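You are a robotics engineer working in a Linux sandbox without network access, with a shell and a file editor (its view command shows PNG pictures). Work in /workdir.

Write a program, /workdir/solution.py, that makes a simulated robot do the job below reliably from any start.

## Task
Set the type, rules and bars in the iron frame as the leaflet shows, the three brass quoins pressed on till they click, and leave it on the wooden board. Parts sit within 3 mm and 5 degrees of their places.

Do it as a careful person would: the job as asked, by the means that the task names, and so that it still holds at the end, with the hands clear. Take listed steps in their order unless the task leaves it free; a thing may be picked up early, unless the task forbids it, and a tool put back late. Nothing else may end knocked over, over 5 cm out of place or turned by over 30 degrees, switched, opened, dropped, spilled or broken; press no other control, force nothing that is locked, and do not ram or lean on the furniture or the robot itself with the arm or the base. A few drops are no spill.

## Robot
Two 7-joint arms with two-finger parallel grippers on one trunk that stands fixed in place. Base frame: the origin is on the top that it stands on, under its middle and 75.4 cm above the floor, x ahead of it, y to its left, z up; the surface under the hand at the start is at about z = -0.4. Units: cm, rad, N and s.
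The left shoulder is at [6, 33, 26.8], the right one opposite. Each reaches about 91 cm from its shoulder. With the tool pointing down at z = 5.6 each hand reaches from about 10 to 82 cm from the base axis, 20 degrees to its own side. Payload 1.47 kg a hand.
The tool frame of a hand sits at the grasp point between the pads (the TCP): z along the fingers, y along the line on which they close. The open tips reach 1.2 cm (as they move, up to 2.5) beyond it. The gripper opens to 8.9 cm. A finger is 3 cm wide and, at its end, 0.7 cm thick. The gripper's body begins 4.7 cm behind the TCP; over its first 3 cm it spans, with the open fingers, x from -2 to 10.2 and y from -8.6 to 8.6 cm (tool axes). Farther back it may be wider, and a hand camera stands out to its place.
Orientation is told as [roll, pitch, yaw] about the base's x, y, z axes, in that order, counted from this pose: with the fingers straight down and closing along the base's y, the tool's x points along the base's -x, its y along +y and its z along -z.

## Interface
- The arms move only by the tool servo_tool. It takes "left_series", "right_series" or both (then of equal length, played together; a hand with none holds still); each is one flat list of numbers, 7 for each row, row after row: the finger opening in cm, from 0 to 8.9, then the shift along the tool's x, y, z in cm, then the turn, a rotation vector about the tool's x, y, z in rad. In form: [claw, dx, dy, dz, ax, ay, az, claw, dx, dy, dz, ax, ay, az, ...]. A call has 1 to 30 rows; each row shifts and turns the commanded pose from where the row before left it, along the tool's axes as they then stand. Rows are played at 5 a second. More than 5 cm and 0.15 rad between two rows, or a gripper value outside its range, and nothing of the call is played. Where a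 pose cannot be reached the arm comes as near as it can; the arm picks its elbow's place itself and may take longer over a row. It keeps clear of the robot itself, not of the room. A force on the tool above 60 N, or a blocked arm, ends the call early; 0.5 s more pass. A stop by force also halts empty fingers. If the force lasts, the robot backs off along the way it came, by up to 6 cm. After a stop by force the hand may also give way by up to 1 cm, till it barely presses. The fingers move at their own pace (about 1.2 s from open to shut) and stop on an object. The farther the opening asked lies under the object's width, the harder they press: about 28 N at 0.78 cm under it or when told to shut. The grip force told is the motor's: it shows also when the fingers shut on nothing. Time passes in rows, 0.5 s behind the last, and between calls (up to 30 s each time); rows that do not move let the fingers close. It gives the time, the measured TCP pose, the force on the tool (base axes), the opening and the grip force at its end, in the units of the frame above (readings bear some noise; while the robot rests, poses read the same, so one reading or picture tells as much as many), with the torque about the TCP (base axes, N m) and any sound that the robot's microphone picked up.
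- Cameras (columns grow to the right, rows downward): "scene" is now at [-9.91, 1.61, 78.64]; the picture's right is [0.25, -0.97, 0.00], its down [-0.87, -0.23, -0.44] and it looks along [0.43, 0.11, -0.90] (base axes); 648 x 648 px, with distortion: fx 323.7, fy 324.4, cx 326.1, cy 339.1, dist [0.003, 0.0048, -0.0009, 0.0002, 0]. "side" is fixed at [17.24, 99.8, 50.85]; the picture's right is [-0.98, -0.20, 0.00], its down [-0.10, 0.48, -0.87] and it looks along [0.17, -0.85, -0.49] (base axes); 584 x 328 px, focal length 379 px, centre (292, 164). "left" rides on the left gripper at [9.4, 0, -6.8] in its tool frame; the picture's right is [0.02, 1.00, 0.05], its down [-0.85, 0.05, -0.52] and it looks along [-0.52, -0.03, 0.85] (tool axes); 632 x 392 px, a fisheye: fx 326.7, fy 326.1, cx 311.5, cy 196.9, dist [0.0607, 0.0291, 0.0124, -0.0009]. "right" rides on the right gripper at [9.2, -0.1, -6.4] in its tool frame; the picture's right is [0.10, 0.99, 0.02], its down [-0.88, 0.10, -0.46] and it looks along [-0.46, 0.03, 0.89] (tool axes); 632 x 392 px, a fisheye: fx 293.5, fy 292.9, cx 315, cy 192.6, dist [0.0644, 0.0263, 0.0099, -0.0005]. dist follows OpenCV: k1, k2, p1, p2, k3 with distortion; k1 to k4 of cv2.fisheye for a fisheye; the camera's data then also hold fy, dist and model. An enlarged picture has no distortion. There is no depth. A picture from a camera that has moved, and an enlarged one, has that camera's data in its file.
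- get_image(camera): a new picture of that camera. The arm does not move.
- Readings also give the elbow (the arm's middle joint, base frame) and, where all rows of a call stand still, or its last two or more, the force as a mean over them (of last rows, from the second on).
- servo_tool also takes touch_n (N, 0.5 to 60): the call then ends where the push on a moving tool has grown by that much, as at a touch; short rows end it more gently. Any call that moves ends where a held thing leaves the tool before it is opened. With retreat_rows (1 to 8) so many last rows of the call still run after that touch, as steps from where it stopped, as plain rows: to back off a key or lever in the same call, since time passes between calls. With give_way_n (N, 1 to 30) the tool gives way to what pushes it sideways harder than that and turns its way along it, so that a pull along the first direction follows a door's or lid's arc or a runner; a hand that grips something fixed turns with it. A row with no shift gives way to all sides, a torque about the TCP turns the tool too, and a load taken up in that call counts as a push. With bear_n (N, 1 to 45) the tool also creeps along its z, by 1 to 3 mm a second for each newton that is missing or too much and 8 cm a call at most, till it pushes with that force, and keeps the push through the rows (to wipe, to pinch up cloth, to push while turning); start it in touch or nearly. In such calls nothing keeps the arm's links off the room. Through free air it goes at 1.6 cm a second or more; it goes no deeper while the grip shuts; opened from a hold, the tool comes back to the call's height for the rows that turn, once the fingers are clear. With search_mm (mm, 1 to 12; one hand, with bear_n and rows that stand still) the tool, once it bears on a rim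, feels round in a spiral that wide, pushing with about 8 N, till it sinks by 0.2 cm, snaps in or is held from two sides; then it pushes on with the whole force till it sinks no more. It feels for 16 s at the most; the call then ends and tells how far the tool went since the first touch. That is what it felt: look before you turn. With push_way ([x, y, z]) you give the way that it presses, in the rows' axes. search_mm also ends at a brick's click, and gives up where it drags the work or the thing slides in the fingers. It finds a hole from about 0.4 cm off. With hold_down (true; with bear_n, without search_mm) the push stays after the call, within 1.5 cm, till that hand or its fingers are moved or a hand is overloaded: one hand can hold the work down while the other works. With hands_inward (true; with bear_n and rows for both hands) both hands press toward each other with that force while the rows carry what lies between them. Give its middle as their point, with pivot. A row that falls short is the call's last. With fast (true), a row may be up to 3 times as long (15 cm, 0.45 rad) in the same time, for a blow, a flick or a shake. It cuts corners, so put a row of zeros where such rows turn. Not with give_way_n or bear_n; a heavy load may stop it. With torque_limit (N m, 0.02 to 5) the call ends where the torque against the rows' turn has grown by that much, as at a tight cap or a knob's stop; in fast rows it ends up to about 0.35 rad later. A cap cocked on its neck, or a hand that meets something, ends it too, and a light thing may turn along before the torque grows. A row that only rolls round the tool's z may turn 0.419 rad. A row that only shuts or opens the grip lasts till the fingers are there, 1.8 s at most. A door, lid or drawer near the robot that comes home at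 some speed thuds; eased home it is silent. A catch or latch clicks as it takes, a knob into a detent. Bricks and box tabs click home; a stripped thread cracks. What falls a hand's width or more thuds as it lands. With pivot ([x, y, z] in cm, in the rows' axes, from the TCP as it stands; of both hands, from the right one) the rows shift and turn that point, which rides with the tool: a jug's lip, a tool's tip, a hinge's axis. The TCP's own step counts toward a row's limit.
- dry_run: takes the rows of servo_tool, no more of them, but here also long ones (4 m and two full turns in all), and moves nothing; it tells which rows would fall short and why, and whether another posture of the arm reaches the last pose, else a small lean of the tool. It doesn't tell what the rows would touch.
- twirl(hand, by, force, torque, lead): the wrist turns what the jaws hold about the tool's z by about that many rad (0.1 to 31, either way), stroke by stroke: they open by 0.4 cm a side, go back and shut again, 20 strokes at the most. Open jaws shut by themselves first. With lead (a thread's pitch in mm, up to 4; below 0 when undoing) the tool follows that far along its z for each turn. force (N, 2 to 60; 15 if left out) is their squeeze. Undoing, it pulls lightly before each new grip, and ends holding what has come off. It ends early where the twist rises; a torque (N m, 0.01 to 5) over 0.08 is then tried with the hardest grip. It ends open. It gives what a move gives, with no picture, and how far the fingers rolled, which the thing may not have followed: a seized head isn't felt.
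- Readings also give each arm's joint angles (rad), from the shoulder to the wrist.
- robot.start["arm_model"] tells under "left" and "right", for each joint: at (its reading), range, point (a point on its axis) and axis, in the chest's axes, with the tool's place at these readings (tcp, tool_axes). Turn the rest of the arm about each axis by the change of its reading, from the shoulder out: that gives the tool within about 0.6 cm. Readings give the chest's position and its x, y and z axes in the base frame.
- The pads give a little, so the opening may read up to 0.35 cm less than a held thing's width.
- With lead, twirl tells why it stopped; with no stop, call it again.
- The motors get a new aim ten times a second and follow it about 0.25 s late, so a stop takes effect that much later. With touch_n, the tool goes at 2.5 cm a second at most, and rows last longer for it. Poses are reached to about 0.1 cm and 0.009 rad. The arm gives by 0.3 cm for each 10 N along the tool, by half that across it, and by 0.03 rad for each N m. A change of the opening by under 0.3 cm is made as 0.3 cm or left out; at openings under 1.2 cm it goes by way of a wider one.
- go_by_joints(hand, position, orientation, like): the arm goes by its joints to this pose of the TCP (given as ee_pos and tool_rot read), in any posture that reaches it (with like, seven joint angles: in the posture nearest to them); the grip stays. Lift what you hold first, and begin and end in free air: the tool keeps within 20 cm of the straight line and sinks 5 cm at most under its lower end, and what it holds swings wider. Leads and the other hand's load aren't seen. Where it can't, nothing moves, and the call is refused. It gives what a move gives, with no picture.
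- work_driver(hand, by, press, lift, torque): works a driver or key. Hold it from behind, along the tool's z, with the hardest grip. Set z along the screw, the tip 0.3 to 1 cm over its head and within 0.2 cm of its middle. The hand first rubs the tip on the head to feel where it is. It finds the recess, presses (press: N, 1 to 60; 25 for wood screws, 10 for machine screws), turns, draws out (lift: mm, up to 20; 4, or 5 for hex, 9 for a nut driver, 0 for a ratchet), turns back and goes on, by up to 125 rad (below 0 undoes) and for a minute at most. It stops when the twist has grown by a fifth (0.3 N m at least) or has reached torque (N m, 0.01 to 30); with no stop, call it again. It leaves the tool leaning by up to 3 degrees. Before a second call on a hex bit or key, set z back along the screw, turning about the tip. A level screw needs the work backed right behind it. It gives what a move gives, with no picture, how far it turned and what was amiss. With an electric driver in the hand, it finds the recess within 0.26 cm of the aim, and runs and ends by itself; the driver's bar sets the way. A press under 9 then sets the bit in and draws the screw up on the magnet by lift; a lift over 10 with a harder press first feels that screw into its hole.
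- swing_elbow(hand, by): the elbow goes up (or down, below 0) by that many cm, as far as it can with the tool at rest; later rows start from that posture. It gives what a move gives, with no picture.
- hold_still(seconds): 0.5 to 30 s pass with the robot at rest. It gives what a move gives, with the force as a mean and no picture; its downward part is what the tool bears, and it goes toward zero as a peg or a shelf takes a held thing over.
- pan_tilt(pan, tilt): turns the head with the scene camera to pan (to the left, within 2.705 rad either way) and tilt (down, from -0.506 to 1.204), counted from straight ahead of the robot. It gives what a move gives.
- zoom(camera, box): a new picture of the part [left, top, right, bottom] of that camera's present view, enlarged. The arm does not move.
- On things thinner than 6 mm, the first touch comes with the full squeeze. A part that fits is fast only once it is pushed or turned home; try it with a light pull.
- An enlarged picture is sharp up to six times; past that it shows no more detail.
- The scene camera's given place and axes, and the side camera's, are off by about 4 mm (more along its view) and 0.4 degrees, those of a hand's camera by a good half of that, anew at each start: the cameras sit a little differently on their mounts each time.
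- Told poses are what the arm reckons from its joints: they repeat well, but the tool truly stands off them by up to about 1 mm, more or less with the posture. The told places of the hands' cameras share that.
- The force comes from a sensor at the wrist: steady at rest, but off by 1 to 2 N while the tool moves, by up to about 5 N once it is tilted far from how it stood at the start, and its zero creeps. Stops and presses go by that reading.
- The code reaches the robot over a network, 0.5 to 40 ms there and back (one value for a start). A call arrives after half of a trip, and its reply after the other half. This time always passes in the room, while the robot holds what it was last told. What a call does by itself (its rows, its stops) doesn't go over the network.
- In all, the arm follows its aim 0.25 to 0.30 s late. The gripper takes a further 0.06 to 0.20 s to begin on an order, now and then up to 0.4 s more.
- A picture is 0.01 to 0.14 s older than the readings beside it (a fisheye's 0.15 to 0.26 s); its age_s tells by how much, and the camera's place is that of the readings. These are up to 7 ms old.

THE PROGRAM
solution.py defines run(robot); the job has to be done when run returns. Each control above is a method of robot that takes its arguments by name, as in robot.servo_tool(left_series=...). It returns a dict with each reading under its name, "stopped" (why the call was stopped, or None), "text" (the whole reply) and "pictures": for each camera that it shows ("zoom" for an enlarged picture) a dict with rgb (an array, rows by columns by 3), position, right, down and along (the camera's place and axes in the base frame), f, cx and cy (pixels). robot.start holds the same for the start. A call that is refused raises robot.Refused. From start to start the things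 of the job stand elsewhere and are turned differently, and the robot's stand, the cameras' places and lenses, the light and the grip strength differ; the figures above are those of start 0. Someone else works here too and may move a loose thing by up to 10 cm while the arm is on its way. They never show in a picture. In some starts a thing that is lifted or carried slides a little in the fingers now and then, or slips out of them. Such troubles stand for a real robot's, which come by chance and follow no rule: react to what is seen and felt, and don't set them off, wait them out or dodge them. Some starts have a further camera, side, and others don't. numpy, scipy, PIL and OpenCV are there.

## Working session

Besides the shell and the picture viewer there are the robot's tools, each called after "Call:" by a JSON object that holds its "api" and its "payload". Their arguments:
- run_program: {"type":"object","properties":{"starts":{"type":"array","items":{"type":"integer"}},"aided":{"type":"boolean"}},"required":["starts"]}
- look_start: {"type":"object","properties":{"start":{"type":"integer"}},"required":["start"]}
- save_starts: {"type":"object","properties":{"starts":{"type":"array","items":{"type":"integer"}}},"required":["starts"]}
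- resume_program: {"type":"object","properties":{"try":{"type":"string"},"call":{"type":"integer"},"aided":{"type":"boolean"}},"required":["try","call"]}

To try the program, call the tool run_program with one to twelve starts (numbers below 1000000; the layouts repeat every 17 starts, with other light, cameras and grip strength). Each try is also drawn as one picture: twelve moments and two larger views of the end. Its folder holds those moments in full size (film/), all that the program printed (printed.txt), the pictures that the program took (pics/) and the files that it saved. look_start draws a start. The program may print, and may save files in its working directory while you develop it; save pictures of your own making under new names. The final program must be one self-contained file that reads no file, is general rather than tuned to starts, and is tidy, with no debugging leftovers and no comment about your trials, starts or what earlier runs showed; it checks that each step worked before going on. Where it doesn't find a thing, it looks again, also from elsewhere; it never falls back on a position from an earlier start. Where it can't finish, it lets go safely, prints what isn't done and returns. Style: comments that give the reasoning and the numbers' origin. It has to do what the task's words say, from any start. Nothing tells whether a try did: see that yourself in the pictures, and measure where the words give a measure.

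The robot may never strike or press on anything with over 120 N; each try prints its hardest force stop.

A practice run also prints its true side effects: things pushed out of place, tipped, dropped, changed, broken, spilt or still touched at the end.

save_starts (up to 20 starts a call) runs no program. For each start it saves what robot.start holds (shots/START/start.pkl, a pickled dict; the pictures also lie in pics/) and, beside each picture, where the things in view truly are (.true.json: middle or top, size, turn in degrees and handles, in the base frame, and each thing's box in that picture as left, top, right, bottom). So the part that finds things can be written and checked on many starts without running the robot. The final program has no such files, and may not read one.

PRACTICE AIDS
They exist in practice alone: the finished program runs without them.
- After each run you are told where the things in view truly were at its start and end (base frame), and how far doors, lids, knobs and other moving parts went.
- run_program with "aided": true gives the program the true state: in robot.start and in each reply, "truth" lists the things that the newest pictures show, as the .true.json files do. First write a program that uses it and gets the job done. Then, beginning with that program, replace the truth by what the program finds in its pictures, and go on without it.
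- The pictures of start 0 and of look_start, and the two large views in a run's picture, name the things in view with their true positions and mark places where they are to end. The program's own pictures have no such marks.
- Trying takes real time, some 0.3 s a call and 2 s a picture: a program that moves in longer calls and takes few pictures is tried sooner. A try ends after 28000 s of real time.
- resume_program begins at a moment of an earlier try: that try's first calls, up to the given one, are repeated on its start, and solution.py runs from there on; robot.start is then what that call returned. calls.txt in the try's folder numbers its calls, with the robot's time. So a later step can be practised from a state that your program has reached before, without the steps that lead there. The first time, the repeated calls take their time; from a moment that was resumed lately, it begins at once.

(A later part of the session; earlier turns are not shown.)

```bash
cd /workdir && cat src/a_head.py src/b_shapes.py
```

```text
"""Set the letterpress forme "OPEN STUDIO" in the iron frame and lock it with the quoins.

Every part is found by matching the edges of its solid model in the pictures.
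A finger needs room beside the part that it holds, so a part is set down a
finger's thickness short of its place and then slid home towards the frame's red
corner, which squares it up against its neighbours.  Lengths are in cm, angles
in rad, forces in N; a pose is a 4 x 4 matrix in the robot's base frame.
"""
import itertools
import re
from collections import Counter, namedtuple

import cv2
import numpy as np
from scipy import fft
from scipy.spatial.transform import Rotation

PI = np.pi
X, Y, Z = np.eye(3)


# ---------------------------------------------------------------- geometry

def turn(vector):
    """The rotation matrix of a rotation vector."""
    return cv2.Rodrigues(np.asarray(vector, float))[0]


def make_pose(position=(0, 0, 0), axes=np.eye(3)):
    pose = np.eye(4)
    pose[:3, :3], pose[:3, 3] = axes, position
    return pose


def flat_pose(x, y, z, yaw=0.0):
    return make_pose((x, y, z), turn(Z * yaw))


def inverse(pose):
    return make_pose(-pose[:3, 3] @ pose[:3, :3], pose[:3, :3].T)


def apply(pose, points):
    return np.asarray(points, float) @ pose[:3, :3].T + pose[:3, 3]


def shifted(pose, shift):
    return make_pose(pose[:3, 3] + shift, pose[:3, :3])


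def yaw_of(pose):
    return np.arctan2(pose[1, 0], pose[0, 0])


def wrap(angle, period=2 * PI):
    return (angle + period / 2) % period - period / 2


def mismatch(one, two):
    """The distance and the angle between two poses."""
    return (np.linalg.norm(one[:3, 3] - two[:3, 3]),
            Rotation.from_matrix(one[:3, :3].T @ two[:3, :3]).magnitude())


def unit(vectors):
    return vectors / np.maximum(np.linalg.norm(vectors, axis=-1, keepdims=True), 1e-9)


class Box:
    """A solid block between the corners `low` and `high`, given in the axes of `pose`."""

    def __init__(self, pose, low, high):
        low, high = np.array(low, float), np.array(high, float)
        self.axes = pose[:3, :3]
        self.middle = apply(pose, (low + high) / 2)
        self.half = abs(high - low) / 2
        self.foot, self.top = self.middle[2] + np.array([-1, 1]) * (abs(self.axes[2]) @ self.half)

    def upper_face(self):
        """Which of its axes stands most nearly upright, that axis pointing up, and the height."""
        k = np.argmax(abs(self.axes[2]))
        return k, self.axes[:, k] * np.sign(self.axes[2, k]), 2 * self.half[k]

    def corners(self):
        signs = np.array(list(itertools.product((-1, 1), repeat=3)))
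        return self.middle + (signs * self.half) @ self.axes.T

    def gap(self, other):
        return least_gap([self], [other])

    def distance(self, points):
        outside = abs((points - self.middle) @ self.axes) - self.half
        return np.linalg.norm(np.maximum(outside, 0), axis=-1)

    def hides(self, eye, points):
        """Which sight lines pass through the block before they reach their points."""
        start = (eye - self.middle) @ self.axes
        rays = (points - eye) @ self.axes + 1e-9
        one, two = (-self.half - start) / rays, (self.half - start) / rays
        enter, leave = np.minimum(one, two).max(-1), np.maximum(one, two).min(-1)
        return (enter < leave) & (enter < 1) & (enter > 0)


def least_gap(boxes, others, sideways=False):
    """The least clearance, each along the face normal that parts two best; below 0 they overlap.

    With `sideways`, what passes over a thing by a millimetre counts as well clear of it.
    """
    if not others:
        return 99.0
    (a, at_a, half_a), (b, at_b, half_b) = (
        map(np.array, zip(*((box.axes, box.middle, box.half) for box in group)))
        for group in (boxes, others))
    apart, cosines = at_b - at_a[:, None], abs(np.einsum("nki,mkj->nmij", a, b))
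    along_a = abs(np.einsum("nki,nmk->nmi", a, apart)) - np.einsum("nmij,mj->nmi", cosines, half_b)
    along_b = abs(np.einsum("mkj,nmk->nmj", b, apart)) - np.einsum("nmij,ni->nmj", cosines, half_a)
    gaps = np.maximum(along_a - half_a[:, None], along_b - half_b).max(-1)
    if sideways:
        gaps += 9 * np.greater.outer([box.foot for box in boxes], [box.top + 0.09 for box in others])
    return gaps.min()


# ---------------------------------------------------------------- the kit
# Sizes of the kit's parts, measured on them and on the leaflet's view from above.
# A part's own origin is the middle of its foot.

BODY, TYPE_HIGH, LINE = 2.0, 2.33, 4.2      # a block's height, that with its relief, its length
FRAME_SIZE, WALL, BED = (22.2, 16.9, 2.0), 1.4, 0.5     # BED: thickness of the frame's floor
BOARD_HALF, BOARD_THICK = np.array([41, 15]), 0.9
CORNER = np.array([WALL - FRAME_SIZE[0] / 2, FRAME_SIZE[1] / 2 - WALL])    # inside the red mark
PINS = [(-6.44, -6.04), (3.16, -6.04), (8.66, 1.61)]
PIN_RADIUS, PIN_HIGH = 0.23, 0.95
QUOIN_PROFILE = [(0.75, 0.0), (0.98, 0.95), (0.98, 1.68), (0.68, 1.68), (0.68, 3.1)]  # radius, z


def rounded(x, y, r, quarters):
    """Corner arcs of radius r of the rectangle +-x, +-y; quarter 0 is the upper right one."""
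    points = []
    for q in quarters:
        sx, sy = ((1, 1), (-1, 1), (-1, -1), (1, -1))[q]
        points += [(sx * (x - r) + r * np.cos(a), sy * (y - r) + r * np.sin(a))
                   for a in (q + np.linspace(0, 1, 5)) * PI / 2]
    return points


def with_half_turn(points):
    return points + [(-x, -y) for x, y in points]


def rectangle(x, y):
    return with_half_turn([(x, -y), (x, y)])


# Block width and the outlines of the mirrored relief, which lies to the left of each outline.
TYPE = {
    "star": (2.1, [with_half_turn([(.85, 0), (.32, .34), (0, 1.5), (-.32, .34)])]),
    "N": (3.3, [with_half_turn([(-1.45, 1.8), (-1.45, -1.8), (-.73, -1.8), (.83, .65),
                                (.83, -1.8)])]),
    "E": (2.5, [[(-1.05, 1.8), (-1.05, 1.18), (.43, 1.18), (.43, .31), (-.74, .31), (-.74, -.31),
                 (.43, -.31), (.43, -1.18), (-1.05, -1.18), (-1.05, -1.8), (1.05, -1.8),
                 (1.05, 1.8)]]),
    "P": (2.8, [[(1.2, 1.8), (-.1, 1.8), (-.75, 1.6), (-1.2, 1.02), (-1.2, .27), (-.75, -.32),
                 (-.1, -.53), (.58, -.53), (.58, -1.8), (1.2, -1.8)],
                [(.58, 1.18), (.58, .09), (-.05, .09), (-.4, .22), (-.58, .48), (-.58, .8),
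                 (-.4, 1.06), (-.05, 1.18)]]),
    "O": (3.2, [rounded(1.4, 1.8, 1.17, (0, 1, 2, 3)),
                rounded(.78, 1.18, .55, (0, 1, 2, 3))[::-1]]),
    "I": (1.4, [rectangle(.32, 1.8)]),
    "D": (3.1, [rounded(1.35, 1.8, 1.17, (1, 2)) + [(1.35, -1.8), (1.35, 1.8)],
                (rounded(.73, 1.18, .55, (1, 2)) + [(.73, -1.18), (.73, 1.18)])[::-1]]),
    "U": (3.0, [[(-.68, 1.8), (-1.3, 1.8)] + rounded(1.3, 1.8, 1.17, (2, 3))
                + [(1.3, 1.8), (.68, 1.8)] + rounded(.68, 1.18, .55, (2, 3))[::-1]]),
    "T": (2.75, [[(1.18, 1.8), (-1.18, 1.8), (-1.18, 1.18), (-.31, 1.18), (-.31, -1.8),
                  (.31, -1.8), (.31, 1.18), (1.18, 1.18)]]),
    "S": (2.55, [with_half_turn([(.69, 1.59), (.02, 1.8), (-.61, 1.63), (-1, 1.2), (-1.07, .95),
                                 (-.48, .77), (-.28, 1.11), (0, 1.18), (.29, 1.09), (.45, .87),
                                 (.44, .65), (.13, .45), (-.67, .13), (-1.06, -.41),
                                 (-1.06, -1.07)])]),
}


class Shape:
    """A solid, as points along its edges.

    Each point has the normals of the two faces that meet there and shows when the
    number of those that face the camera lies in its range.  `marked` points outline
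    the relief, whose `ink` ("dark" or "red") tells which way the colour changes.
    """

    def __init__(self, size, stuff, ink=None, period=PI):
        self.size, self.stuff, self.ink = np.array(size, float), stuff, ink
        self.period = period        # the turn after which it looks the same; 0 if it is round
        self.rows = []

    def line(self, a, b, one, two, facing=(1, 2), marked=False, count=None):
        a, b = np.array(a, float), np.array(b, float)
        # Short edges get more than their share of points: they alone tell where a bar ends.
        count = count or int(np.clip(np.linalg.norm(b - a) / 0.45, 6, 24))
        for share in (np.arange(count) + 0.5) / count:
            self.rows.append([*(a + (b - a) * share), *unit(b - a), *one, *two, *facing, marked])

    def sides(self, outline):
        corners = np.c_[outline, np.zeros(len(outline))]
        for a, b in zip(corners, np.roll(corners, -1, 0)):
            yield a, b, np.cross(unit(b - a), Z)

    def block(self, high):
        for a, b, out in self.sides(rectangle(*self.size[:2] / 2)):
            self.line(a + Z * high, b + Z * high, Z, out)
            self.line(a, b, -Z, out)
            self.line(b, b + Z * high, out, unit(b - a), facing=(1, 1), count=3)
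        return self

    def relief(self, outlines, low, high):
        # Where the relief's flank shows, its colour ends at the foot, elsewhere at the top.
        for a, b, out in itertools.chain(*map(self.sides, outlines)):
            count = int(np.clip(round(np.linalg.norm(b - a) / 0.22), 1, 30))
            self.line(a + Z * high, b + Z * high, Z, -out, (2, 2), True, count)
            self.line(a + Z * low, b + Z * low, Z, out, (2, 2), True, count)
        return self

    def finish(self):
        self.rows = np.array(self.rows)
        return self

    def edges(self, pose, eye):
        """The edge points that face the eye: places, directions, and which are marked."""
        sight = apply(inverse(pose), eye) - self.rows[:, :3]
        facing = sum((sight * self.rows[:, k:k + 3]).sum(1) > 0 for k in (6, 9))
        rows = self.rows[(facing >= self.rows[:, 12]) & (facing <= self.rows[:, 13])]
        return apply(pose, rows[:, :3]), rows[:, 3:6] @ pose[:3, :3].T, rows[:, 14] > 0

    def box(self, pose, grow=0.0):
        return Box(pose, self.size * (-.5, -.5, 0) - grow, self.size * (.5, .5, 1) + grow)


def frame_shape():
    shape = Shape(FRAME_SIZE, "iron", "red", 2 * PI).block(FRAME_SIZE[2])
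    top = Z * FRAME_SIZE[2]
    for a, b, out in shape.sides(rectangle(*abs(CORNER))):
        shape.line(a + top, b + top, Z, Z)
        shape.line(a + Z * BED, b + Z * BED, Z, -out, facing=(2, 2))
    mark = np.array(rectangle(1.45, 0.52)) + (-9.6, 7.75)
    return shape.relief([mark], top[2], top[2]).finish()


def quoin_shape(facets=24):
    radius, high = np.max(QUOIN_PROFILE, 0)
    shape = Shape((2 * radius, 2 * radius, high), "brass", period=0)
    for k in range(facets):
        before, out, after = (turn(Z * 2 * PI * (k + d) / facets) @ X for d in (-.5, 0, .5))
        along = np.cross(Z, out) * 0.05
        for (r0, z0), (r1, z1) in zip(QUOIN_PROFILE, QUOIN_PROFILE[1:]):
            if z1 > z0:
                slope = Z * (r0 - r1) / (z1 - z0)
                shape.line(out * r0 + Z * z0, out * r1 + Z * z1, before + slope, after + slope,
                           facing=(1, 1), count=4)
        # The knob hides the far side of the lower rims.
        for (r, z), face in zip(QUOIN_PROFILE[::2], (out - 0.3 * Z, out + 0.15 * Z, Z)):
            shape.line(out * r + Z * z - along, out * r + Z * z + along, face, face, count=1)
    return shape.finish()


def make_shapes():
    shapes = {"frame": frame_shape(), "quoin": quoin_shape()}
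    for name, (width, outlines) in TYPE.items():
        shape = Shape((width, LINE, TYPE_HIGH), "wood", "red" if name == "star" else "dark",
                      PI if name in ("star", "N", "O", "I", "S") else 2 * PI)
        shapes[name] = shape.block(BODY).relief(outlines, BODY, TYPE_HIGH).finish()
    rule = Shape((16.0, 0.8, TYPE_HIGH), "wood", "red").block(BODY)
    shapes["rule"] = rule.relief([rectangle(7.88, 0.18)], BODY, TYPE_HIGH).finish()
    for name, length in (("long bar", 16.0), ("short bar", 10.8)):
        shapes[name] = Shape((length, 1.2, 1.7), "hardwood").block(1.7).finish()
    return shapes


SHAPES = make_shapes()
```

```bash
cd /workdir && cat src/c_vision.py
```

```text
# ---------------------------------------------------------------- seeing
# Pictures are kept as logarithms, so that neither exposure nor colour cast
# changes the step across an edge.

EDGE_STEP = 0.035       # the slope per pixel that counts as half an edge
# Brightness, warmth and redness.  Hue counts for more: the bars are as bright as the board.
TONES = np.float32([[1 / 3, 1 / 3, 1 / 3], [.8, 0, -.8], [1.4, -2.8, 1.4]]).T
# Weights of red, green and blue that make a step from wood to ink about as large as that.
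# The letters are glossy: darker than the wood as a rule, but greyer or brighter where they glare.
INK = {"dark": np.float32([[-.42, -.16, .06], [-1, 0, .8], [-.4, 0, .6]]).T,
       "red": np.float32([[.9, -1.5, .6]]).T}

SURE, LIKELY = 0.64, 0.42       # scores for finding a thing anew, and again where it was expected


class View:
    """A picture with its camera's geometry; `blocks` are solids known to be in the way."""

    def __init__(self, picture, blocks=()):
        self.picture, self.blocks = picture, list(blocks)
        self.log = np.log(cv2.GaussianBlur(np.float32(picture["rgb"]), (0, 0), 0.7) + 20)
        self.correct(np.zeros(6))

    def correct(self, error):
        """Allow for the camera's error on its mount: a shift and a turn, in its own axes."""
        axes = np.array([self.picture[k] for k in ("right", "down", "along")], float).T
        self.eye = np.array(self.picture["position"], float) + axes @ error[:3]
        self.axes = axes @ turn(error[3:])

    def project(self, points):
        return to_pixels(self.picture, (points - self.eye) @ self.axes)

    def covers(self, points, margin=3):
        pixels = self.project(points)
        limit = np.array(self.log.shape[1::-1]) - 1 - margin
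        return ((pixels > margin) & (pixels < limit)).all(-1)

    def sees(self, points, blocks=()):
        seen = self.covers(points)
        for block in [*self.blocks, *blocks]:
            seen &= ~block.hides(self.eye, points)
        return seen

    def sample(self, pixels):
        return cv2.remap(self.log, np.float32(pixels), None, cv2.INTER_LINEAR,
                         borderMode=cv2.BORDER_REPLICATE)

    def colours(self, points):
        return self.sample(self.project(points)[None])[0]

    def scale(self, point):
        """Pixels per cm at that point."""
        return self.picture["f"] / np.linalg.norm(point - self.eye)


def to_pixels(camera, points):
    """Project points given in the camera's axes; enlarged pictures have no distortion."""
    flat = points[..., :2] / np.maximum(points[..., 2:], 1e-3)
    if camera.get("model") == "fisheye":
        radius = np.maximum(np.linalg.norm(flat, axis=-1, keepdims=True), 1e-9)
        angle = np.arctan(radius)
        flat = flat * angle * np.polyval([*camera["dist"][::-1], 1], angle ** 2) / radius
    focal = (camera["f"], camera.get("fy", camera["f"]))
    return flat * focal + (camera["cx"] - 0.5, camera["cy"] - 0.5)


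class Plan:
    """A square of a view, redrawn as seen from straight above at the height of `middle`."""
    CELL = 0.125

    def __init__(self, view, middle, half):
        self.view, self.middle = view, np.array(middle, float)
        self.n = fft.next_fast_len(int(2 * half / self.CELL))
        steps = (np.arange(self.n) - self.n // 2) * self.CELL
        self.grid = self.middle + np.stack([*np.meshgrid(steps, steps), np.zeros((self.n,) * 2)], -1)
        image = cv2.GaussianBlur(view.sample(view.project(self.grid)), (0, 0), 0.6)
        dx, dy = (cv2.Sobel(image, -1, a, 1 - a, scale=1 / 8) for a in (1, 0))
        self.slope = (dx + 1j * dy) * view.covers(self.grid)[..., None]
        self.spectra = {}

    def spectrum(self, ink):
        """Edge directions as complex numbers; doubled in angle where their sign is unknown."""
        if ink not in self.spectra:
            if ink:
                slope = self.slope @ INK[ink][:, :2].mean(1)
                field = slope / np.hypot(abs(slope), 1.5 * EDGE_STEP)
            else:
                power = (abs(self.slope) ** 2).mean(-1)
                nearby = cv2.blur(power, (5, 5))
                field = (self.slope ** 2).mean(-1) / (np.maximum(power, 1.5 * nearby)
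                                                      + (0.7 * EDGE_STEP) ** 2)
            self.spectra[ink] = fft.fft2(np.complex64(field))
        return self.spectra[ink]

    def match(self, shape, pose):
        """How well the shape's upper edges fit, for every shift of the pose across the plan."""
        eye, box = self.view.eye, shape.box(pose)
        _, up, high = box.upper_face()
        points, ways, marked = shape.edges(pose, eye)
        upper = ((points - box.middle) @ up > high / 2 - 0.6) & (abs(ways @ up) < 0.5)
        if not shape.period and abs(pose[2, 2]) < 0.7:
            upper[:] = True     # a round thing that lies has no upper edges
        points, ways, marked = points[upper], ways[upper], marked[upper]
        ways = unit(ways - (points - eye) * ways[:, 2:] / (points[:, 2:] - eye[2]))
        points = eye + (points - eye) * (self.middle[2] - eye[2]) / (points[:, 2:] - eye[2])
        cells = np.rint((points - self.middle)[:, :2] / self.CELL).astype(int) % self.n
        inward = 1j * (ways[:, 0] + 1j * ways[:, 1])
        total = 0
        for ink, chosen, values in ((None, ~marked, inward ** 2), (shape.ink, marked, inward)):
            if chosen.any():
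                stencil = np.zeros((self.n, self.n), np.complex64)
                np.add.at(stencil, (cells[chosen, 1], cells[chosen, 0]), values[chosen])
                total = total + self.spectrum(ink) * fft.fft2(stencil).conj()
        return fft.ifft2(total).real / len(points)


def resting(shape, axes, x, y, level):
    """The pose with these axes in which the shape's middle is over x, y and it lies on `level`."""
    box = shape.box(make_pose(axes=axes))
    return make_pose((x - box.middle[0], y - box.middle[1], level - box.foot), axes)


def levelled(shape, pose, level):
    """The nearest pose in which the shape lies flat on `level`."""
    box = shape.box(pose)
    axis = np.cross(box.upper_face()[1], Z)
    tipping = turn(unit(axis) * np.arcsin(np.linalg.norm(axis)))
    return resting(shape, tipping @ pose[:3, :3], *box.middle[:2], level)


def guesses(views, shape, spot, reach, plans, lie=np.eye(3), yaws=None, most=4):
    """Likely poses, with rough scores, within `reach` of a spot at the height of the shape's foot."""
    box = shape.box(resting(shape, lie, *spot))
    _, up, high = box.upper_face()
    radius = np.linalg.norm((box.corners() - box.middle)[:, :2], axis=1).max()
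    key = (round(box.middle[2] + up[2] * high / 2, 2), 3 * np.ceil(radius / 3))
    if key not in plans:
        plans[key] = [Plan(view, (spot[0], spot[1], key[0]), reach + key[1] + 0.3) for view in views]
    if yaws is None:
        # Steps in which the shape's farthest point moves by 3 mm.
        period = shape.period if abs(lie[2, 2]) > 0.99 else 2 * PI
        yaws = np.linspace(0, period, max(1, int(period * radius / 0.3)), endpoint=False)
    poses = [resting(shape, turn(Z * yaw) @ lie, *spot) for yaw in yaws]
    shifts = plans[key][0].grid - plans[key][0].middle
    top, which = np.zeros(shifts.shape[:2], np.float32), np.zeros(shifts.shape[:2], int)
    for k, pose in enumerate(poses):
        score = sum(plan.match(shape, pose) for plan in plans[key]) / len(views)
        which[score > top] = k
        top = np.maximum(top, score)
    peaks = (top == cv2.dilate(top, np.ones((7, 7)))) & (top > 0.3 / len(views))
    peaks = map(tuple, np.argwhere(peaks & (abs(shifts).max(-1) <= reach)))
    return [(shifted(poses[which[cell]], shifts[cell]), top[cell])
            for cell in sorted(peaks, key=lambda cell: -top[cell])[:most]]


def trace(view, shape, pose, reach, blocks=(), fewest=12):
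    """Look across each visible edge point for the edge in the picture, up to `reach` pixels off.

    Gives the points, their normals in the picture, the offsets found (pixels), how
    sure each edge is (0 to 1), which are marked, and the share of the shape in sight.
    """
    points, ways, marked = shape.edges(pose, view.eye)
    seen = view.sees(points, blocks)
    if seen.sum() < fewest:
        return None
    points, ways, marked = points[seen], ways[seen], marked[seen]
    pixels = view.project(points)
    along = unit(view.project(points + 0.01 * ways) - pixels)
    across = np.c_[along[:, 1], -along[:, 0]]
    offsets = np.arange(-np.ceil(2 * reach) - 3, np.ceil(2 * reach) + 4) / 2
    line = pixels[:, None] + offsets[:, None] * across[:, None]
    before, middle, after = (view.sample(line + k * along[:, None]) for k in (-1.5, 0, 1.5))
    profile = (before + middle + after) / 3
    slope, askew = (profile[:, 4:] - profile[:, :-4]) / 2, (after - before)[:, 2:-2] / 3
    strength = np.linalg.norm(slope @ TONES, axis=-1) - np.linalg.norm(askew @ TONES, axis=-1)
    if marked.any():
        ink = INK[shape.ink]
        strength[marked] = (slope[marked] @ ink - abs(askew[marked] @ ink)).max(-1)
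    strength /= EDGE_STEP
    left, here, right, offsets = strength[:, :-2], strength[:, 1:-1], strength[:, 2:], offsets[3:-3]
    crest = np.where((here >= left) & (here > right), np.maximum(here, 0), 0)
    pick = np.arange(len(points)), (crest ** 0.5 * np.exp(-(offsets / reach) ** 2)).argmax(1)
    bend = np.minimum(left + right - 2 * here, -1e-6)[pick]
    found = offsets[pick[1]] + np.clip(0.25 * (left - right)[pick] / bend, -0.25, 0.25)
    sure = crest[pick] ** 2 / (crest[pick] ** 2 + 0.5)
    return points, across, found, sure, marked, seen.mean()


def pixel_slopes(view, points, across):
    """How many pixels each point moves across its edge per cm along the base's axes."""
    pixels = view.project(points)
    return np.stack([((view.project(points + 0.01 * way) - pixels) * across).sum(1) / 0.01
                     for way in (X, Y, Z)], 1)


# The motions that a fit may use, each a shift and a turn.
ANY_WAY = np.eye(6)
FLAT, ANY_HEIGHT = ANY_WAY[[0, 1, 5]], ANY_WAY[[0, 1, 2, 5]]


def refine(views, shape, pose, free=FLAT, blocks=(), reaches=(.22, .15, .1, .08)):
    """Draw the pose onto the edges in the views by the motions listed in `free`."""
    if not shape.period:
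        spin = np.r_[0, 0, 0, pose[:3, 2]]
        free = free - np.outer(free @ spin, spin)
    for reach in reaches:
        middle = shape.box(pose).middle
        normal, wanted = 0.1 * np.eye(len(free)), np.zeros(len(free))
        for view in views:
            pixels = max(1.3, reach * view.scale(middle))
            traced = trace(view, shape, pose, pixels, blocks)
            if traced:
                points, across, found, sure, marked, _ = traced
                slopes = pixel_slopes(view, points, across)
                slopes = np.c_[slopes, np.cross(points - middle, slopes)] @ free.T
                weighted = slopes.T * sure * (1 + marked) / (1 + (1.5 * found / pixels) ** 2)
                normal += weighted @ slopes
                wanted += weighted @ found
        step = np.linalg.solve(normal, wanted) @ free
        pose = make_pose(middle + step[:3], turn(step[3:])) @ shifted(pose, -middle)
    return pose


def right_colour(view, shape, pose, blocks):
    """Whether the faces in sight have roughly the colour of the shape's stuff."""
    if shape.period:
        box = Box(pose, shape.size * (-.5, -.5, 0), (*shape.size[:2] / 2, min(shape.size[2], BODY)))
        pairs = np.array(list(itertools.product(np.linspace(-.8, .8, 6), repeat=2)))
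        spots = np.zeros((0, 3))
        for axis, sign in itertools.product(range(3), (-1, 1)):
            face = box.middle + (np.insert(pairs, axis, sign, 1) * box.half) @ box.axes.T
            spots = np.r_[spots, face[unit(view.eye - face) @ box.axes[:, axis] * sign > 0.2]]
    else:
        spots = apply(pose, list(itertools.product((-.4, 0, .4), (-.4, 0, .4), (.8, 1.6, 2.4, 3))))
    spots = spots[view.sees(spots, blocks)]
    if shape.stuff == "iron" or len(spots) < 5:
        return True
    red, green, blue = view.colours(spots).T
    # Iron and paper are grey, give or take 0.1 of colour cast; wood and brass are well beyond that.
    if shape.stuff == "hardwood":
        return np.percentile(red - green, 70) > 0.09
    return np.percentile(red - blue, 85) > 0.2


def judge(view, shape, pose, blocks=()):
    """From 0 to 1: how well the view bears out the shape at that pose."""
    reach = max(1.3, 0.08 * view.scale(pose[:3, 3]))
    traced = trace(view, shape, pose, reach, blocks)
    if not traced or not right_colour(view, shape, pose, blocks):
        return 0.0
    points, _, found, sure, marked, in_sight = traced
    support = sure / (1 + (found / reach) ** 4)
    overall = np.mean([support[group].mean() for group in (marked, ~marked) if group.sum() > 5])
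    # A thing that fits along its sides but lacks an end is a piece of something else.
    local = apply(inverse(pose), points)[:, :2] / shape.size[:2]
    side = np.c_[local, -local].argmax(1)
    weakest = min(support[side == k].mean() for k in range(4) if (side == k).sum() > 2)
    return (0.75 * overall + 0.25 * weakest) * min(1.0, 0.6 + 0.7 * in_sight)


def in_sight(view, shape, pose, blocks=()):
    """The share of the shape's edges that the view would show."""
    return view.sees(shape.edges(pose, view.eye)[0], blocks).mean()


def fit_ends(view, shape, pose, blocks=()):
    """The long edges of a rule or bar fit anywhere along it; slide it to where its ends fit."""
    if shape.size[0] < 5 * shape.size[1]:
        return pose
    ends = Shape(shape.size, shape.stuff, shape.ink)
    ends.rows = shape.rows[abs(shape.rows[:, 3]) < 0.5]
    reach = max(1.3, 0.08 * view.scale(pose[:3, 3]))

    def evidence(shift):
        traced = trace(view, ends, pose @ flat_pose(shift, 0, 0), reach, blocks, fewest=4)
        if not traced:
            return -abs(shift)
        _, _, found, sure, marked, _ = traced
        return (sure ** 2 / (1 + (found / reach) ** 2) - 0.2) @ (1 + 3 * marked) - 0.4 * abs(shift)

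    return pose @ flat_pose(max(np.linspace(-3, 3, 61), key=evidence), 0, 0)


def fit(view, shape, start, blocks=(), free=FLAT):
    """The pose near `start` that suits the view, and its score."""
    poses = [refine([view], shape, start, free, blocks)]
    slid = fit_ends(view, shape, poses[0], blocks)
    if mismatch(poses[0], slid)[0] > 0.05:
        poses.append(refine([view], shape, slid, free, blocks, reaches=(.1, .08)))
    return best((pose, judge(view, shape, pose, blocks)) for pose in poses)


def best(fits):
    """Of (thing, score) pairs, the one with the highest score."""
    return max(fits, key=lambda found: found[1], default=(None, 0.0))


def relocate(view, shape, pose, reach, blocks=(), free=FLAT, possible=lambda pose: True):
    """The best possible fit, and its score, within `reach` and a few degrees of a known pose."""
    box = shape.box(pose)
    spot = (*box.middle[:2], box.foot)
    yaws = np.arange(-3, 4) * 0.25 / box.half.max() if shape.period else [0]
    starts = [(pose, 0)] + guesses([view], shape, spot, reach, {}, pose[:3, :3], yaws, most=3)
    fits = [fit(view, shape, start, blocks, free) for start, _ in starts]
    return best([(pose, 0.0)] + [found for found in fits if possible(found[0])])


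def find_height(view, shape, pose, blocks=()):
    """Like relocate, for a camera that may be off by some 2 cm in any direction."""
    return best(relocate(view, shape, shifted(pose, Z * rise), 3, blocks, ANY_HEIGHT)
                for rise in np.linspace(-2.1, 2.1, 15))


def likeness(view, kind, pose, blocks):
    """The correlation between a letter's inked area and the colours on the block's top."""
    width, outlines = TYPE[kind]
    spots = list(itertools.product(np.linspace(-.47, .47, 20) * width, np.linspace(-2, 2, 28)))
    inked = sum(np.array([cv2.pointPolygonTest(np.float32(outline), spot, False) > 0
                          for spot in spots]) for outline in outlines) % 2
    points = apply(pose, np.c_[spots, np.full(len(spots), (BODY + TYPE_HIGH) / 2)])
    seen = view.sees(points, blocks)
    if seen.sum() < 50:
        return 0.0
    colours, inked = view.colours(points[seen]) @ INK[SHAPES[kind].ink], inked[seen]
    return max(unit((colours - colours.mean(0)).T) @ unit(inked - inked.mean()))


def read_letter(view, pose, blocks):
    """Which letter stands there, and which way round: all of them are tried on the block."""
    readings = []
    for kind in TYPE:
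        shape = SHAPES[kind]
        for yaw in np.arange(0, shape.period - 1, PI):
            found, score = fit(view, shape, pose @ flat_pose(0, 0, 0, yaw), blocks)
            readings.append(((kind, found), score + 2 * likeness(view, kind, found, blocks)))
    return best(readings)[0]


def swivelled(shape, pose, axes):
    """The pose turned about the shape's middle by a rotation in the shape's own axes."""
    middle = Z * shape.size[2] / 2
    return pose @ make_pose(middle - axes @ middle, axes)


def plainest(shape, pose):
    """Of the poses that look the same, the one with a bar's z upward or a quoin's y level."""
    if not shape.period:
        return swivelled(shape, pose, turn(Z * np.arctan2(pose[2, 1], pose[2, 0])))
    return swivelled(shape, pose, turn(X * PI)) if not shape.ink and pose[2, 2] < 0 else pose


def find_fallen(views, kind, spot, reach, levels, solids, doubt):
    """The pose and score of a part that may lie on any face, lean, or rest on other things.

    Rough matches for a few ways of lying are fitted in three views; then the
    best of them are shaken at random, and turned onto other faces, to get better.
    `doubt` tells how much speaks against the part's filling a certain block of space.
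    """
    shape, chance = SHAPES[kind], np.random.default_rng(0)
    slender = shape.size[0] > 5

    def around(pose):
        box = shape.box(pose)
        return [other for other in solids
                if other.distance(box.middle) < box.half.max() + 2 and other.gap(box) > -0.3]

    def settle(start, reaches=(.4, .28, .18, .12, .08)):
        blocks = around(start)
        pose = plainest(shape, refine(views, shape, start, ANY_WAY, blocks, reaches))
        score = np.sort([judge(view, shape, pose, blocks) for view in views]) @ (0.2, 0.4, 0.4)
        if kind in TYPE and score > LIKELY:     # the bare block fits as well upside down
            score += 0.4 * max([0] + [likeness(view, kind, pose, blocks) - 0.3 for view in views
                                      if unit(view.eye - pose[:3, 3]) @ pose[:3, 2] > 0.3])
        return pose, score - doubt(shape.box(pose))

    def leading(fits, count):
        chosen = []
        for pose, _ in sorted(fits, key=lambda found: -found[1]):
            if len(chosen) < count and all(np.dot(mismatch(pose, other), (1, 4)) > 0.9
                                           for other in chosen):
                chosen.append(pose)
        return chosen

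    ways = [X] if slender or not shape.period else [X, -X, Y, -Y]
    lies = [turn(way * angle) for way in ways for angle in (0.55, PI / 2)] + [np.eye(3), turn(X * PI)]
    fits = []
    for lie in lies[:-1] if slender else lies:
        starts = [(pose, score - 0.3 * doubt(shape.box(pose))) for level in levels
                  for pose, score in guesses(views, shape, (*spot[:2], level), reach, {}, lie, most=25)]
        fits += [settle(start) for start in leading(starts, 200 // len(lies))]
    faces = [axes for axes in Rotation.create_group("O").as_matrix()
             if not slender or abs(axes[0, 0]) > 0.5]
    wobble = (0.2, 0.03, 0.03) if slender else (0.2,) * 3
    for count in (12, 6, 3, 2):
        for pose in leading(fits, count):
            for axes in faces + [np.eye(3)] * 12:
                shaken = swivelled(shape, pose, axes @ turn(chance.normal(0, wobble)))
                fits.append(settle(shifted(shaken, chance.normal(0, 0.11 * count ** 0.5, 3))))
            if slender:
                fits += [settle(fit_ends(view, shape, pose, around(pose)), (.12, .08))
                         for view in views]
    return best(fits)


def calibrate(views, pose, shift):
    """Fit a hand camera's mounting error and the frame's pose together; gives both and a score.

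    The views look from different sides, so an error of the mount moves the frame
    differently in each.  The frame's height has to be known, by touch; the rest of
    `pose` is as the first view shows it, and `shift` is a first guess at the error.
    """
    shape, error = SHAPES["frame"], np.r_[shift, np.zeros(3)]
    pose = shifted(pose, views[0].axes @ shift * (1, 1, 0))
    prior = np.r_[0, 0, 0, [0.25 ** -2] * 3, [0.005 ** -2] * 3]    # told: some 2.5 mm, 0.25 degrees
    for reach in (.45, .3, .2, .15, .1, .1):
        normal, wanted = np.diag(prior + 1e-3), -prior * np.r_[0, 0, 0, error]
        for view in views:
            view.correct(error)
            pixels = max(1.5, reach * view.scale(pose[:3, 3]))
            points, across, found, sure, _, _ = trace(view, shape, pose, pixels)
            slopes = pixel_slopes(view, points, across)
            slopes = np.c_[slopes[:, :2], np.cross(points - pose[:3, 3], slopes)[:, 2],
                           -slopes @ view.axes, -np.cross(points - view.eye, slopes) @ view.axes]
            # The points of one picture share the arm's error, so ten count as one.
            weighted = slopes.T * 0.1 * sure / (1 + (2 * found / pixels) ** 2)
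            normal += weighted @ slopes
            wanted += weighted @ found
        step = np.linalg.solve(normal, wanted)
        pose = flat_pose(*(pose[:2, 3] + step[:2]), pose[2, 3], yaw_of(pose) + step[2])
        error += step[3:]
    return (error, pose), min(judge(view, shape, pose) for view in views)
```

```bash
cd /workdir && cat src/d_arm.py
```

```text
# ---------------------------------------------------------------- the arms

WIDE = 8.9
HIGH = 14.0     # a height of the TCP at which a hand, even a loaded one, is 5 cm over all parts
DOWN = np.diag([-1.0, 1.0, -1.0])       # the tool's axes at zero roll, pitch and yaw
SHOULDERS = {"left": np.array([6.0, 33.0]), "right": np.array([6.0, -33.0])}
# A finger is a plate with a rib on its back that starts a little above the tip.
FINGER_HALF, PLATE, RIB_HALF, RIB, RIB_START = 1.5, 0.68, 0.8, 1.25, 0.78


def tip_reach(opening):
    """How far the tips stand beyond the TCP: they swing on 5.47 cm links, from 1.2 to 2.5."""
    return 2.5 - 5.47 + np.sqrt(5.47 ** 2 - (opening / 2 - 0.9) ** 2)


def tool_axes(heading, lean=0.0):
    """Fingers down at this yaw; a lean above 0 raises the camera's side of the hand."""
    return turn(Z * heading) @ DOWN @ turn(Y * lean)


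def heading_of(pose):
    return np.arctan2(-pose[0, 1], pose[1, 1])


def finger_boxes(pose, opening, closed=None, grow=0.0):
    """The room that the fingers take between the openings `closed` and `opening`."""
    closed = opening if closed is None else closed
    inner, outer, tip = closed / 2 - grow, opening / 2 + grow, tip_reach(closed) + grow
    return [Box(pose, (-half - grow, side * inner, tip - 4.5),
                (half + grow, side * (outer + thick), tip - start))
            for half, thick, start in ((FINGER_HALF, PLATE, 0), (RIB_HALF, RIB, RIB_START))
            for side in (-1, 1)]


def palm_boxes(pose, opening):
    """The fingers' linkages, the gripper's body and the camera."""
    knuckle = tip_reach(opening) - 4.0
    links = [Box(pose, (-1.4, side * (opening / 2 - 0.2), -9),
                 (1.4, side * (opening / 2 + out), knuckle - back))
             for out, back in ((1.8, 0), (4.2, 1.2)) for side in (-1, 1)]
    return links + [Box(pose, (-3.8, -5.2, -18), (3.2, 5.2, -4.7)),
                    Box(pose, (7.6, -2, -9.5), (11, 2, -5.6))]


class Arm:
    """One arm.  `aim` follows the pose that the robot was last told, from which rows count."""

    def __init__(self, robot, name):
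        self.robot, self.name, self.shoulder = robot, name, SHOULDERS[name]
        self.side = np.sign(self.shoulder[1])
        self.reply = robot.start
        self.aim, self.claw, self.clicks = self.pose, WIDE, 0
        model = robot.start["arm_model"][name]
        self.wrist_sense = -np.sign(np.dot(model["axis"][6], np.array(model["tool_axes"])[2]))
        self.lens = robot.start["pictures"][name]
        axes = np.array([self.lens[k] for k in ("right", "down", "along")]).T
        self.mount = inverse(self.pose) @ make_pose(self.lens["position"], axes)
        self.camera_error = np.zeros(6)
        self.level = None       # the board's height as this arm feels it
        self.fixtures = []      # tall things to keep clear of on the way
        self.mishaps = []       # poses at which the present step went wrong

    @property
    def pose(self):
        axes = Rotation.from_euler("xyz", self.reply[self.name + "_tool_rot"]).as_matrix()
        return make_pose(self.reply[self.name + "_ee_pos"], axes @ DOWN)

    @property
    def opening(self):
        return self.reply[self.name + "_grip_width"]

    @property
    def force(self):
        return np.array(self.reply[self.name + "_wrist_force"])

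    @property
    def joints(self):
        return self.reply[self.name + "_joint angles"]

    def rows(self, goals, claw, step, spin):
        rows, start = [], self.aim
        for goal, length in zip(goals, np.broadcast_to(step, len(goals))):
            shift = goal[:3, 3] - start[:3, 3]
            twist = Rotation.from_matrix(start[:3, :3].T @ goal[:3, :3]).as_rotvec()
            n = int(np.ceil(max(np.linalg.norm(shift) / length, np.linalg.norm(twist) / spin, 0.1)))
            for k in range(n):
                axes = start[:3, :3] @ turn(twist * k / n)
                rows.append([claw, *(shift @ axes / n), *(twist / n)])
            start = goal
        return rows

    def series(self, rows):
        return {self.name + "_series": [float(value) for row in rows for value in row]}

    def play(self, rows, **options):
        """Play the rows, listening for a catch to take; False if something stopped them."""
        for k in range(0, len(rows), 30):
            self.reply = self.robot.servo_tool(**self.series(rows[k:k + 30]), **options)
            self.clicks += bool(re.search("heard:.*(snap|click)", self.reply["text"]))
            if self.reply["stopped"]:
                return False
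        return True

    def move(self, *goals, claw=None, step=4.0, rest=0, **options):
        """Go through the poses in straight lines, `step` cm a row; True if the tool got there."""
        self.claw = self.claw if claw is None else float(np.clip(claw, 0, WIDE))
        rows = self.rows(goals, self.claw, step, 0.145) + [[self.claw] + [0] * 6] * rest
        goal = goals[-1] if goals else self.aim
        played = self.play(rows, **options)
        miss = inverse(goal) @ self.pose
        twist = Rotation.from_matrix(miss[:3, :3]).as_rotvec()
        if not played or np.linalg.norm(miss[:3, 3]) > 0.4 or np.linalg.norm(twist) > 0.04:
            self.aim = self.pose
            return False
        # Each arrival is off by a chance half millimetre; only a lasting offset is taken over.
        self.aim = goal @ make_pose(0.3 * miss[:3, 3], turn(0.3 * twist)) if goals else goal
        return True

    def rise(self, by, **options):
        return self.move(shifted(self.aim, Z * by), step=1.2, **options)

    def press(self, most):
        """From a touch, bear down ever harder till it clicks or the force is reached; then ease off.

        Under load the arm gives outward, by about 1 cm to 25 N, so each step also
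        yields to the sideways force.  A step adds 8 N at the most.
        """
        start, zero, clicks = self.aim, self.force, self.clicks
        for _ in range(20):
            goal = shifted(self.aim, (*(self.force - zero)[:2] / 25, -0.24))
            if not self.play(self.rows([goal], self.claw, 0.2, 1)):
                self.aim = self.pose
                return
            self.aim = goal
            if self.clicks > clicks or (self.force - zero)[2] > most or self.pose[2, 3] < start[2, 3] - 0.7:
                break
        self.move(start, step=0.6)

    def grip(self, opening):
        self.move(claw=opening, rest=1)

    def holds(self, width):
        # The pads give, so the opening reads up to 0.35 cm short.
        return -0.45 < self.opening - width < 0.2

    def polar(self, pose):
        """Bearing and distance from the shoulder, and the wrist's winding from 0 to 2 pi.

        The last joint's two ends both lie where the camera is on the shoulder's side.
        """
        x, y = pose[:2, 3] - self.shoulder
        bearing = np.arctan2(y, x)
        return np.array([bearing, np.hypot(x, y), (heading_of(pose) - bearing) % (2 * PI)])

    def effort(self, *poses):
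        """A price for visiting the poses.

        It counts reach, turning, nearing the wrist's ends, and doing again what just failed.
        """
        _, radii, windings = np.transpose([self.polar(pose) for pose in (self.aim, *poses)])
        repeats = [mismatch(*pair) for pair in itertools.product(poses, self.mishaps)]
        return (radii[1] / 10 + 0.15 * abs(np.diff(windings)).sum()
                + 4 * np.maximum(abs(windings[1:] - PI) - 2.7, 0).sum()
                + 2 * sum(distance < 8 and angle < 0.6 for distance, angle in repeats))

    def turning_spot(self, position):
        """The nearest place at which the hand can turn right round.

        The camera sweeps 11 cm about the tool, 6 cm above the TCP, and the arm's
        own base leaves it room from some 24 cm off the shoulder's axis.
        """
        steps = np.mgrid[-25:26, -25:26, :1].reshape(3, -1).T
        spots = position + steps
        free = np.linalg.norm(spots[:, :2] - self.shoulder, axis=1) > 24
        free &= (steps[:, 0] >= 0) | (spots[:, 0] > self.shoulder[0])
        for box in self.fixtures:
            free &= box.distance(spots + 6 * Z) > 12.5
        return spots[np.argmin(np.linalg.norm(steps, axis=1) + 99 * ~free)]

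    def route(self, goal, height):
        """Poses up to `height`, round the arm's base and down, turning the way the wrist allows."""
        up, over = (shifted(pose, Z * max(0, height - pose[2, 3])) for pose in (self.aim, goal))
        start, end = self.polar(up), self.polar(over)
        wrist = PI + self.wrist_sense * self.joints[6]
        start[2] = wrist + wrap(start[2] - wrist)
        if abs(start[2] + wrap(end[2] - start[2]) - PI) < PI + 0.15:
            end[2] = start[2] + wrap(end[2] - start[2])
        tilts = [turn(-Z * heading_of(pose)) @ pose[:3, :3] for pose in (up, over)]
        twist = Rotation.from_matrix(tilts[0].T @ tilts[1]).as_rotvec()
        swing, _, wind = end - start
        poses = [self.aim, up]
        if mismatch(up, over)[0] > 8 or abs(swing + wind) > 0.3:
            n = int(np.ceil(max(abs(swing), abs(swing + wind), 0.1) / 0.42))
            for share in np.linspace(0, 1, n + 1):
                bearing, radius, winding = start + (end - start) * share
                x, y = self.shoulder + radius * np.array([np.cos(bearing), np.sin(bearing)])
                spot = np.array([x, y, np.interp(share, (0, 1), (up[2, 3], over[2, 3]))])
                axes = turn(Z * (bearing + winding)) @ tilts[0] @ turn(twist * share)
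                poses.append(make_pose(self.turning_spot(spot), axes))
        poses += [over, goal]
        return [pose for last, pose in zip(poses, poses[1:]) if sum(mismatch(last, pose)) > 1e-3]

    def unwind(self, pose):
        """Go by the joints to a free spot over the pose, with the arm in one upright plane.

        The first and third joint wind up against each other as the arm folds and
        stretches, till one is at its end.  The tool may sink by 5 cm on this way.
        """
        self.rise(max(0, HIGH - self.aim[2, 3]))
        self.move(make_pose(self.turning_spot(self.aim[:3, 3]), self.aim[:3, :3]), step=2.5)
        pose = make_pose(self.turning_spot(np.r_[pose[:2, 3], max(pose[2, 3], HIGH)]), pose[:3, :3])
        bearing, _, winding = self.polar(pose)
        plain = [-self.side * bearing, 0, 0, 2.4, 0, 0.9, self.wrist_sense * (winding - PI)]
        try:
            self.reply = self.robot.go_by_joints(
                hand=self.name, position=pose[:3, 3].tolist(), like=np.array(plain).tolist(),
                orientation=Rotation.from_matrix(pose[:3, :3] @ DOWN).as_euler("xyz").tolist())
        except self.robot.Refused:
            return
        self.aim = self.pose

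    def limber_up(self, goal):
        """Unwind before a long way, on which a wound arm winds up further; else only if need be.

        With a load it is put off, since it takes the hand high up.
        """
        early = 1.0 if self.opening > self.claw + 0.25 else 0.6
        if abs(self.joints[2]) > (early if mismatch(self.aim, goal)[0] > 12 else 1.35):
            self.unwind(self.aim)

    def travel(self, goal, height, claw=None, step=4.0):
        """Go to the goal by way of that height; True if the tool got there."""
        self.limber_up(goal)
        # Two rows of rest, because a picture is up to a quarter second older than the readings.
        arrived = self.move(*self.route(goal, height), claw=claw, step=step, rest=2)
        if not arrived and not self.reply["stopped"]:
            self.unwind(goal)
            arrived = self.move(*self.route(goal, height), step=step, rest=2)
        return arrived

    def reaches(self, pose):
        """Whether the arm could come down to the pose from where it is."""
        self.limber_up(pose)
        try:
            rows = self.rows(self.route(pose, pose[2, 3] + 6), 5, 99, 9)
            return "fall short" not in self.robot.dry_run(**self.series(rows))["text"]
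        except self.robot.Refused:
            return False

    def park(self, bearing=0.7):
        """Stand off to the arm's own side."""
        x, y = self.shoulder + 32 * np.array([np.cos(bearing), self.side * np.sin(bearing)])
        goal = make_pose((x, y, 26), tool_axes(self.side * (bearing + PI / 2)))
        if np.linalg.norm(goal - self.pose) > 0.5:
            self.travel(goal, HIGH)

    def outline(self):
        return finger_boxes(self.pose, self.opening, grow=0.12) + palm_boxes(self.pose, self.opening)

    def look(self, box=None):
        """A view from the hand's camera; with `box`, that part of it enlarged."""
        if box is None:
            picture = self.robot.get_image(camera=self.name)["pictures"][self.name]
        else:
            picture = self.robot.zoom(camera=self.name, box=box)["pictures"]["zoom"]
        view = View(picture, self.outline())
        view.correct(self.camera_error)
        return view
```

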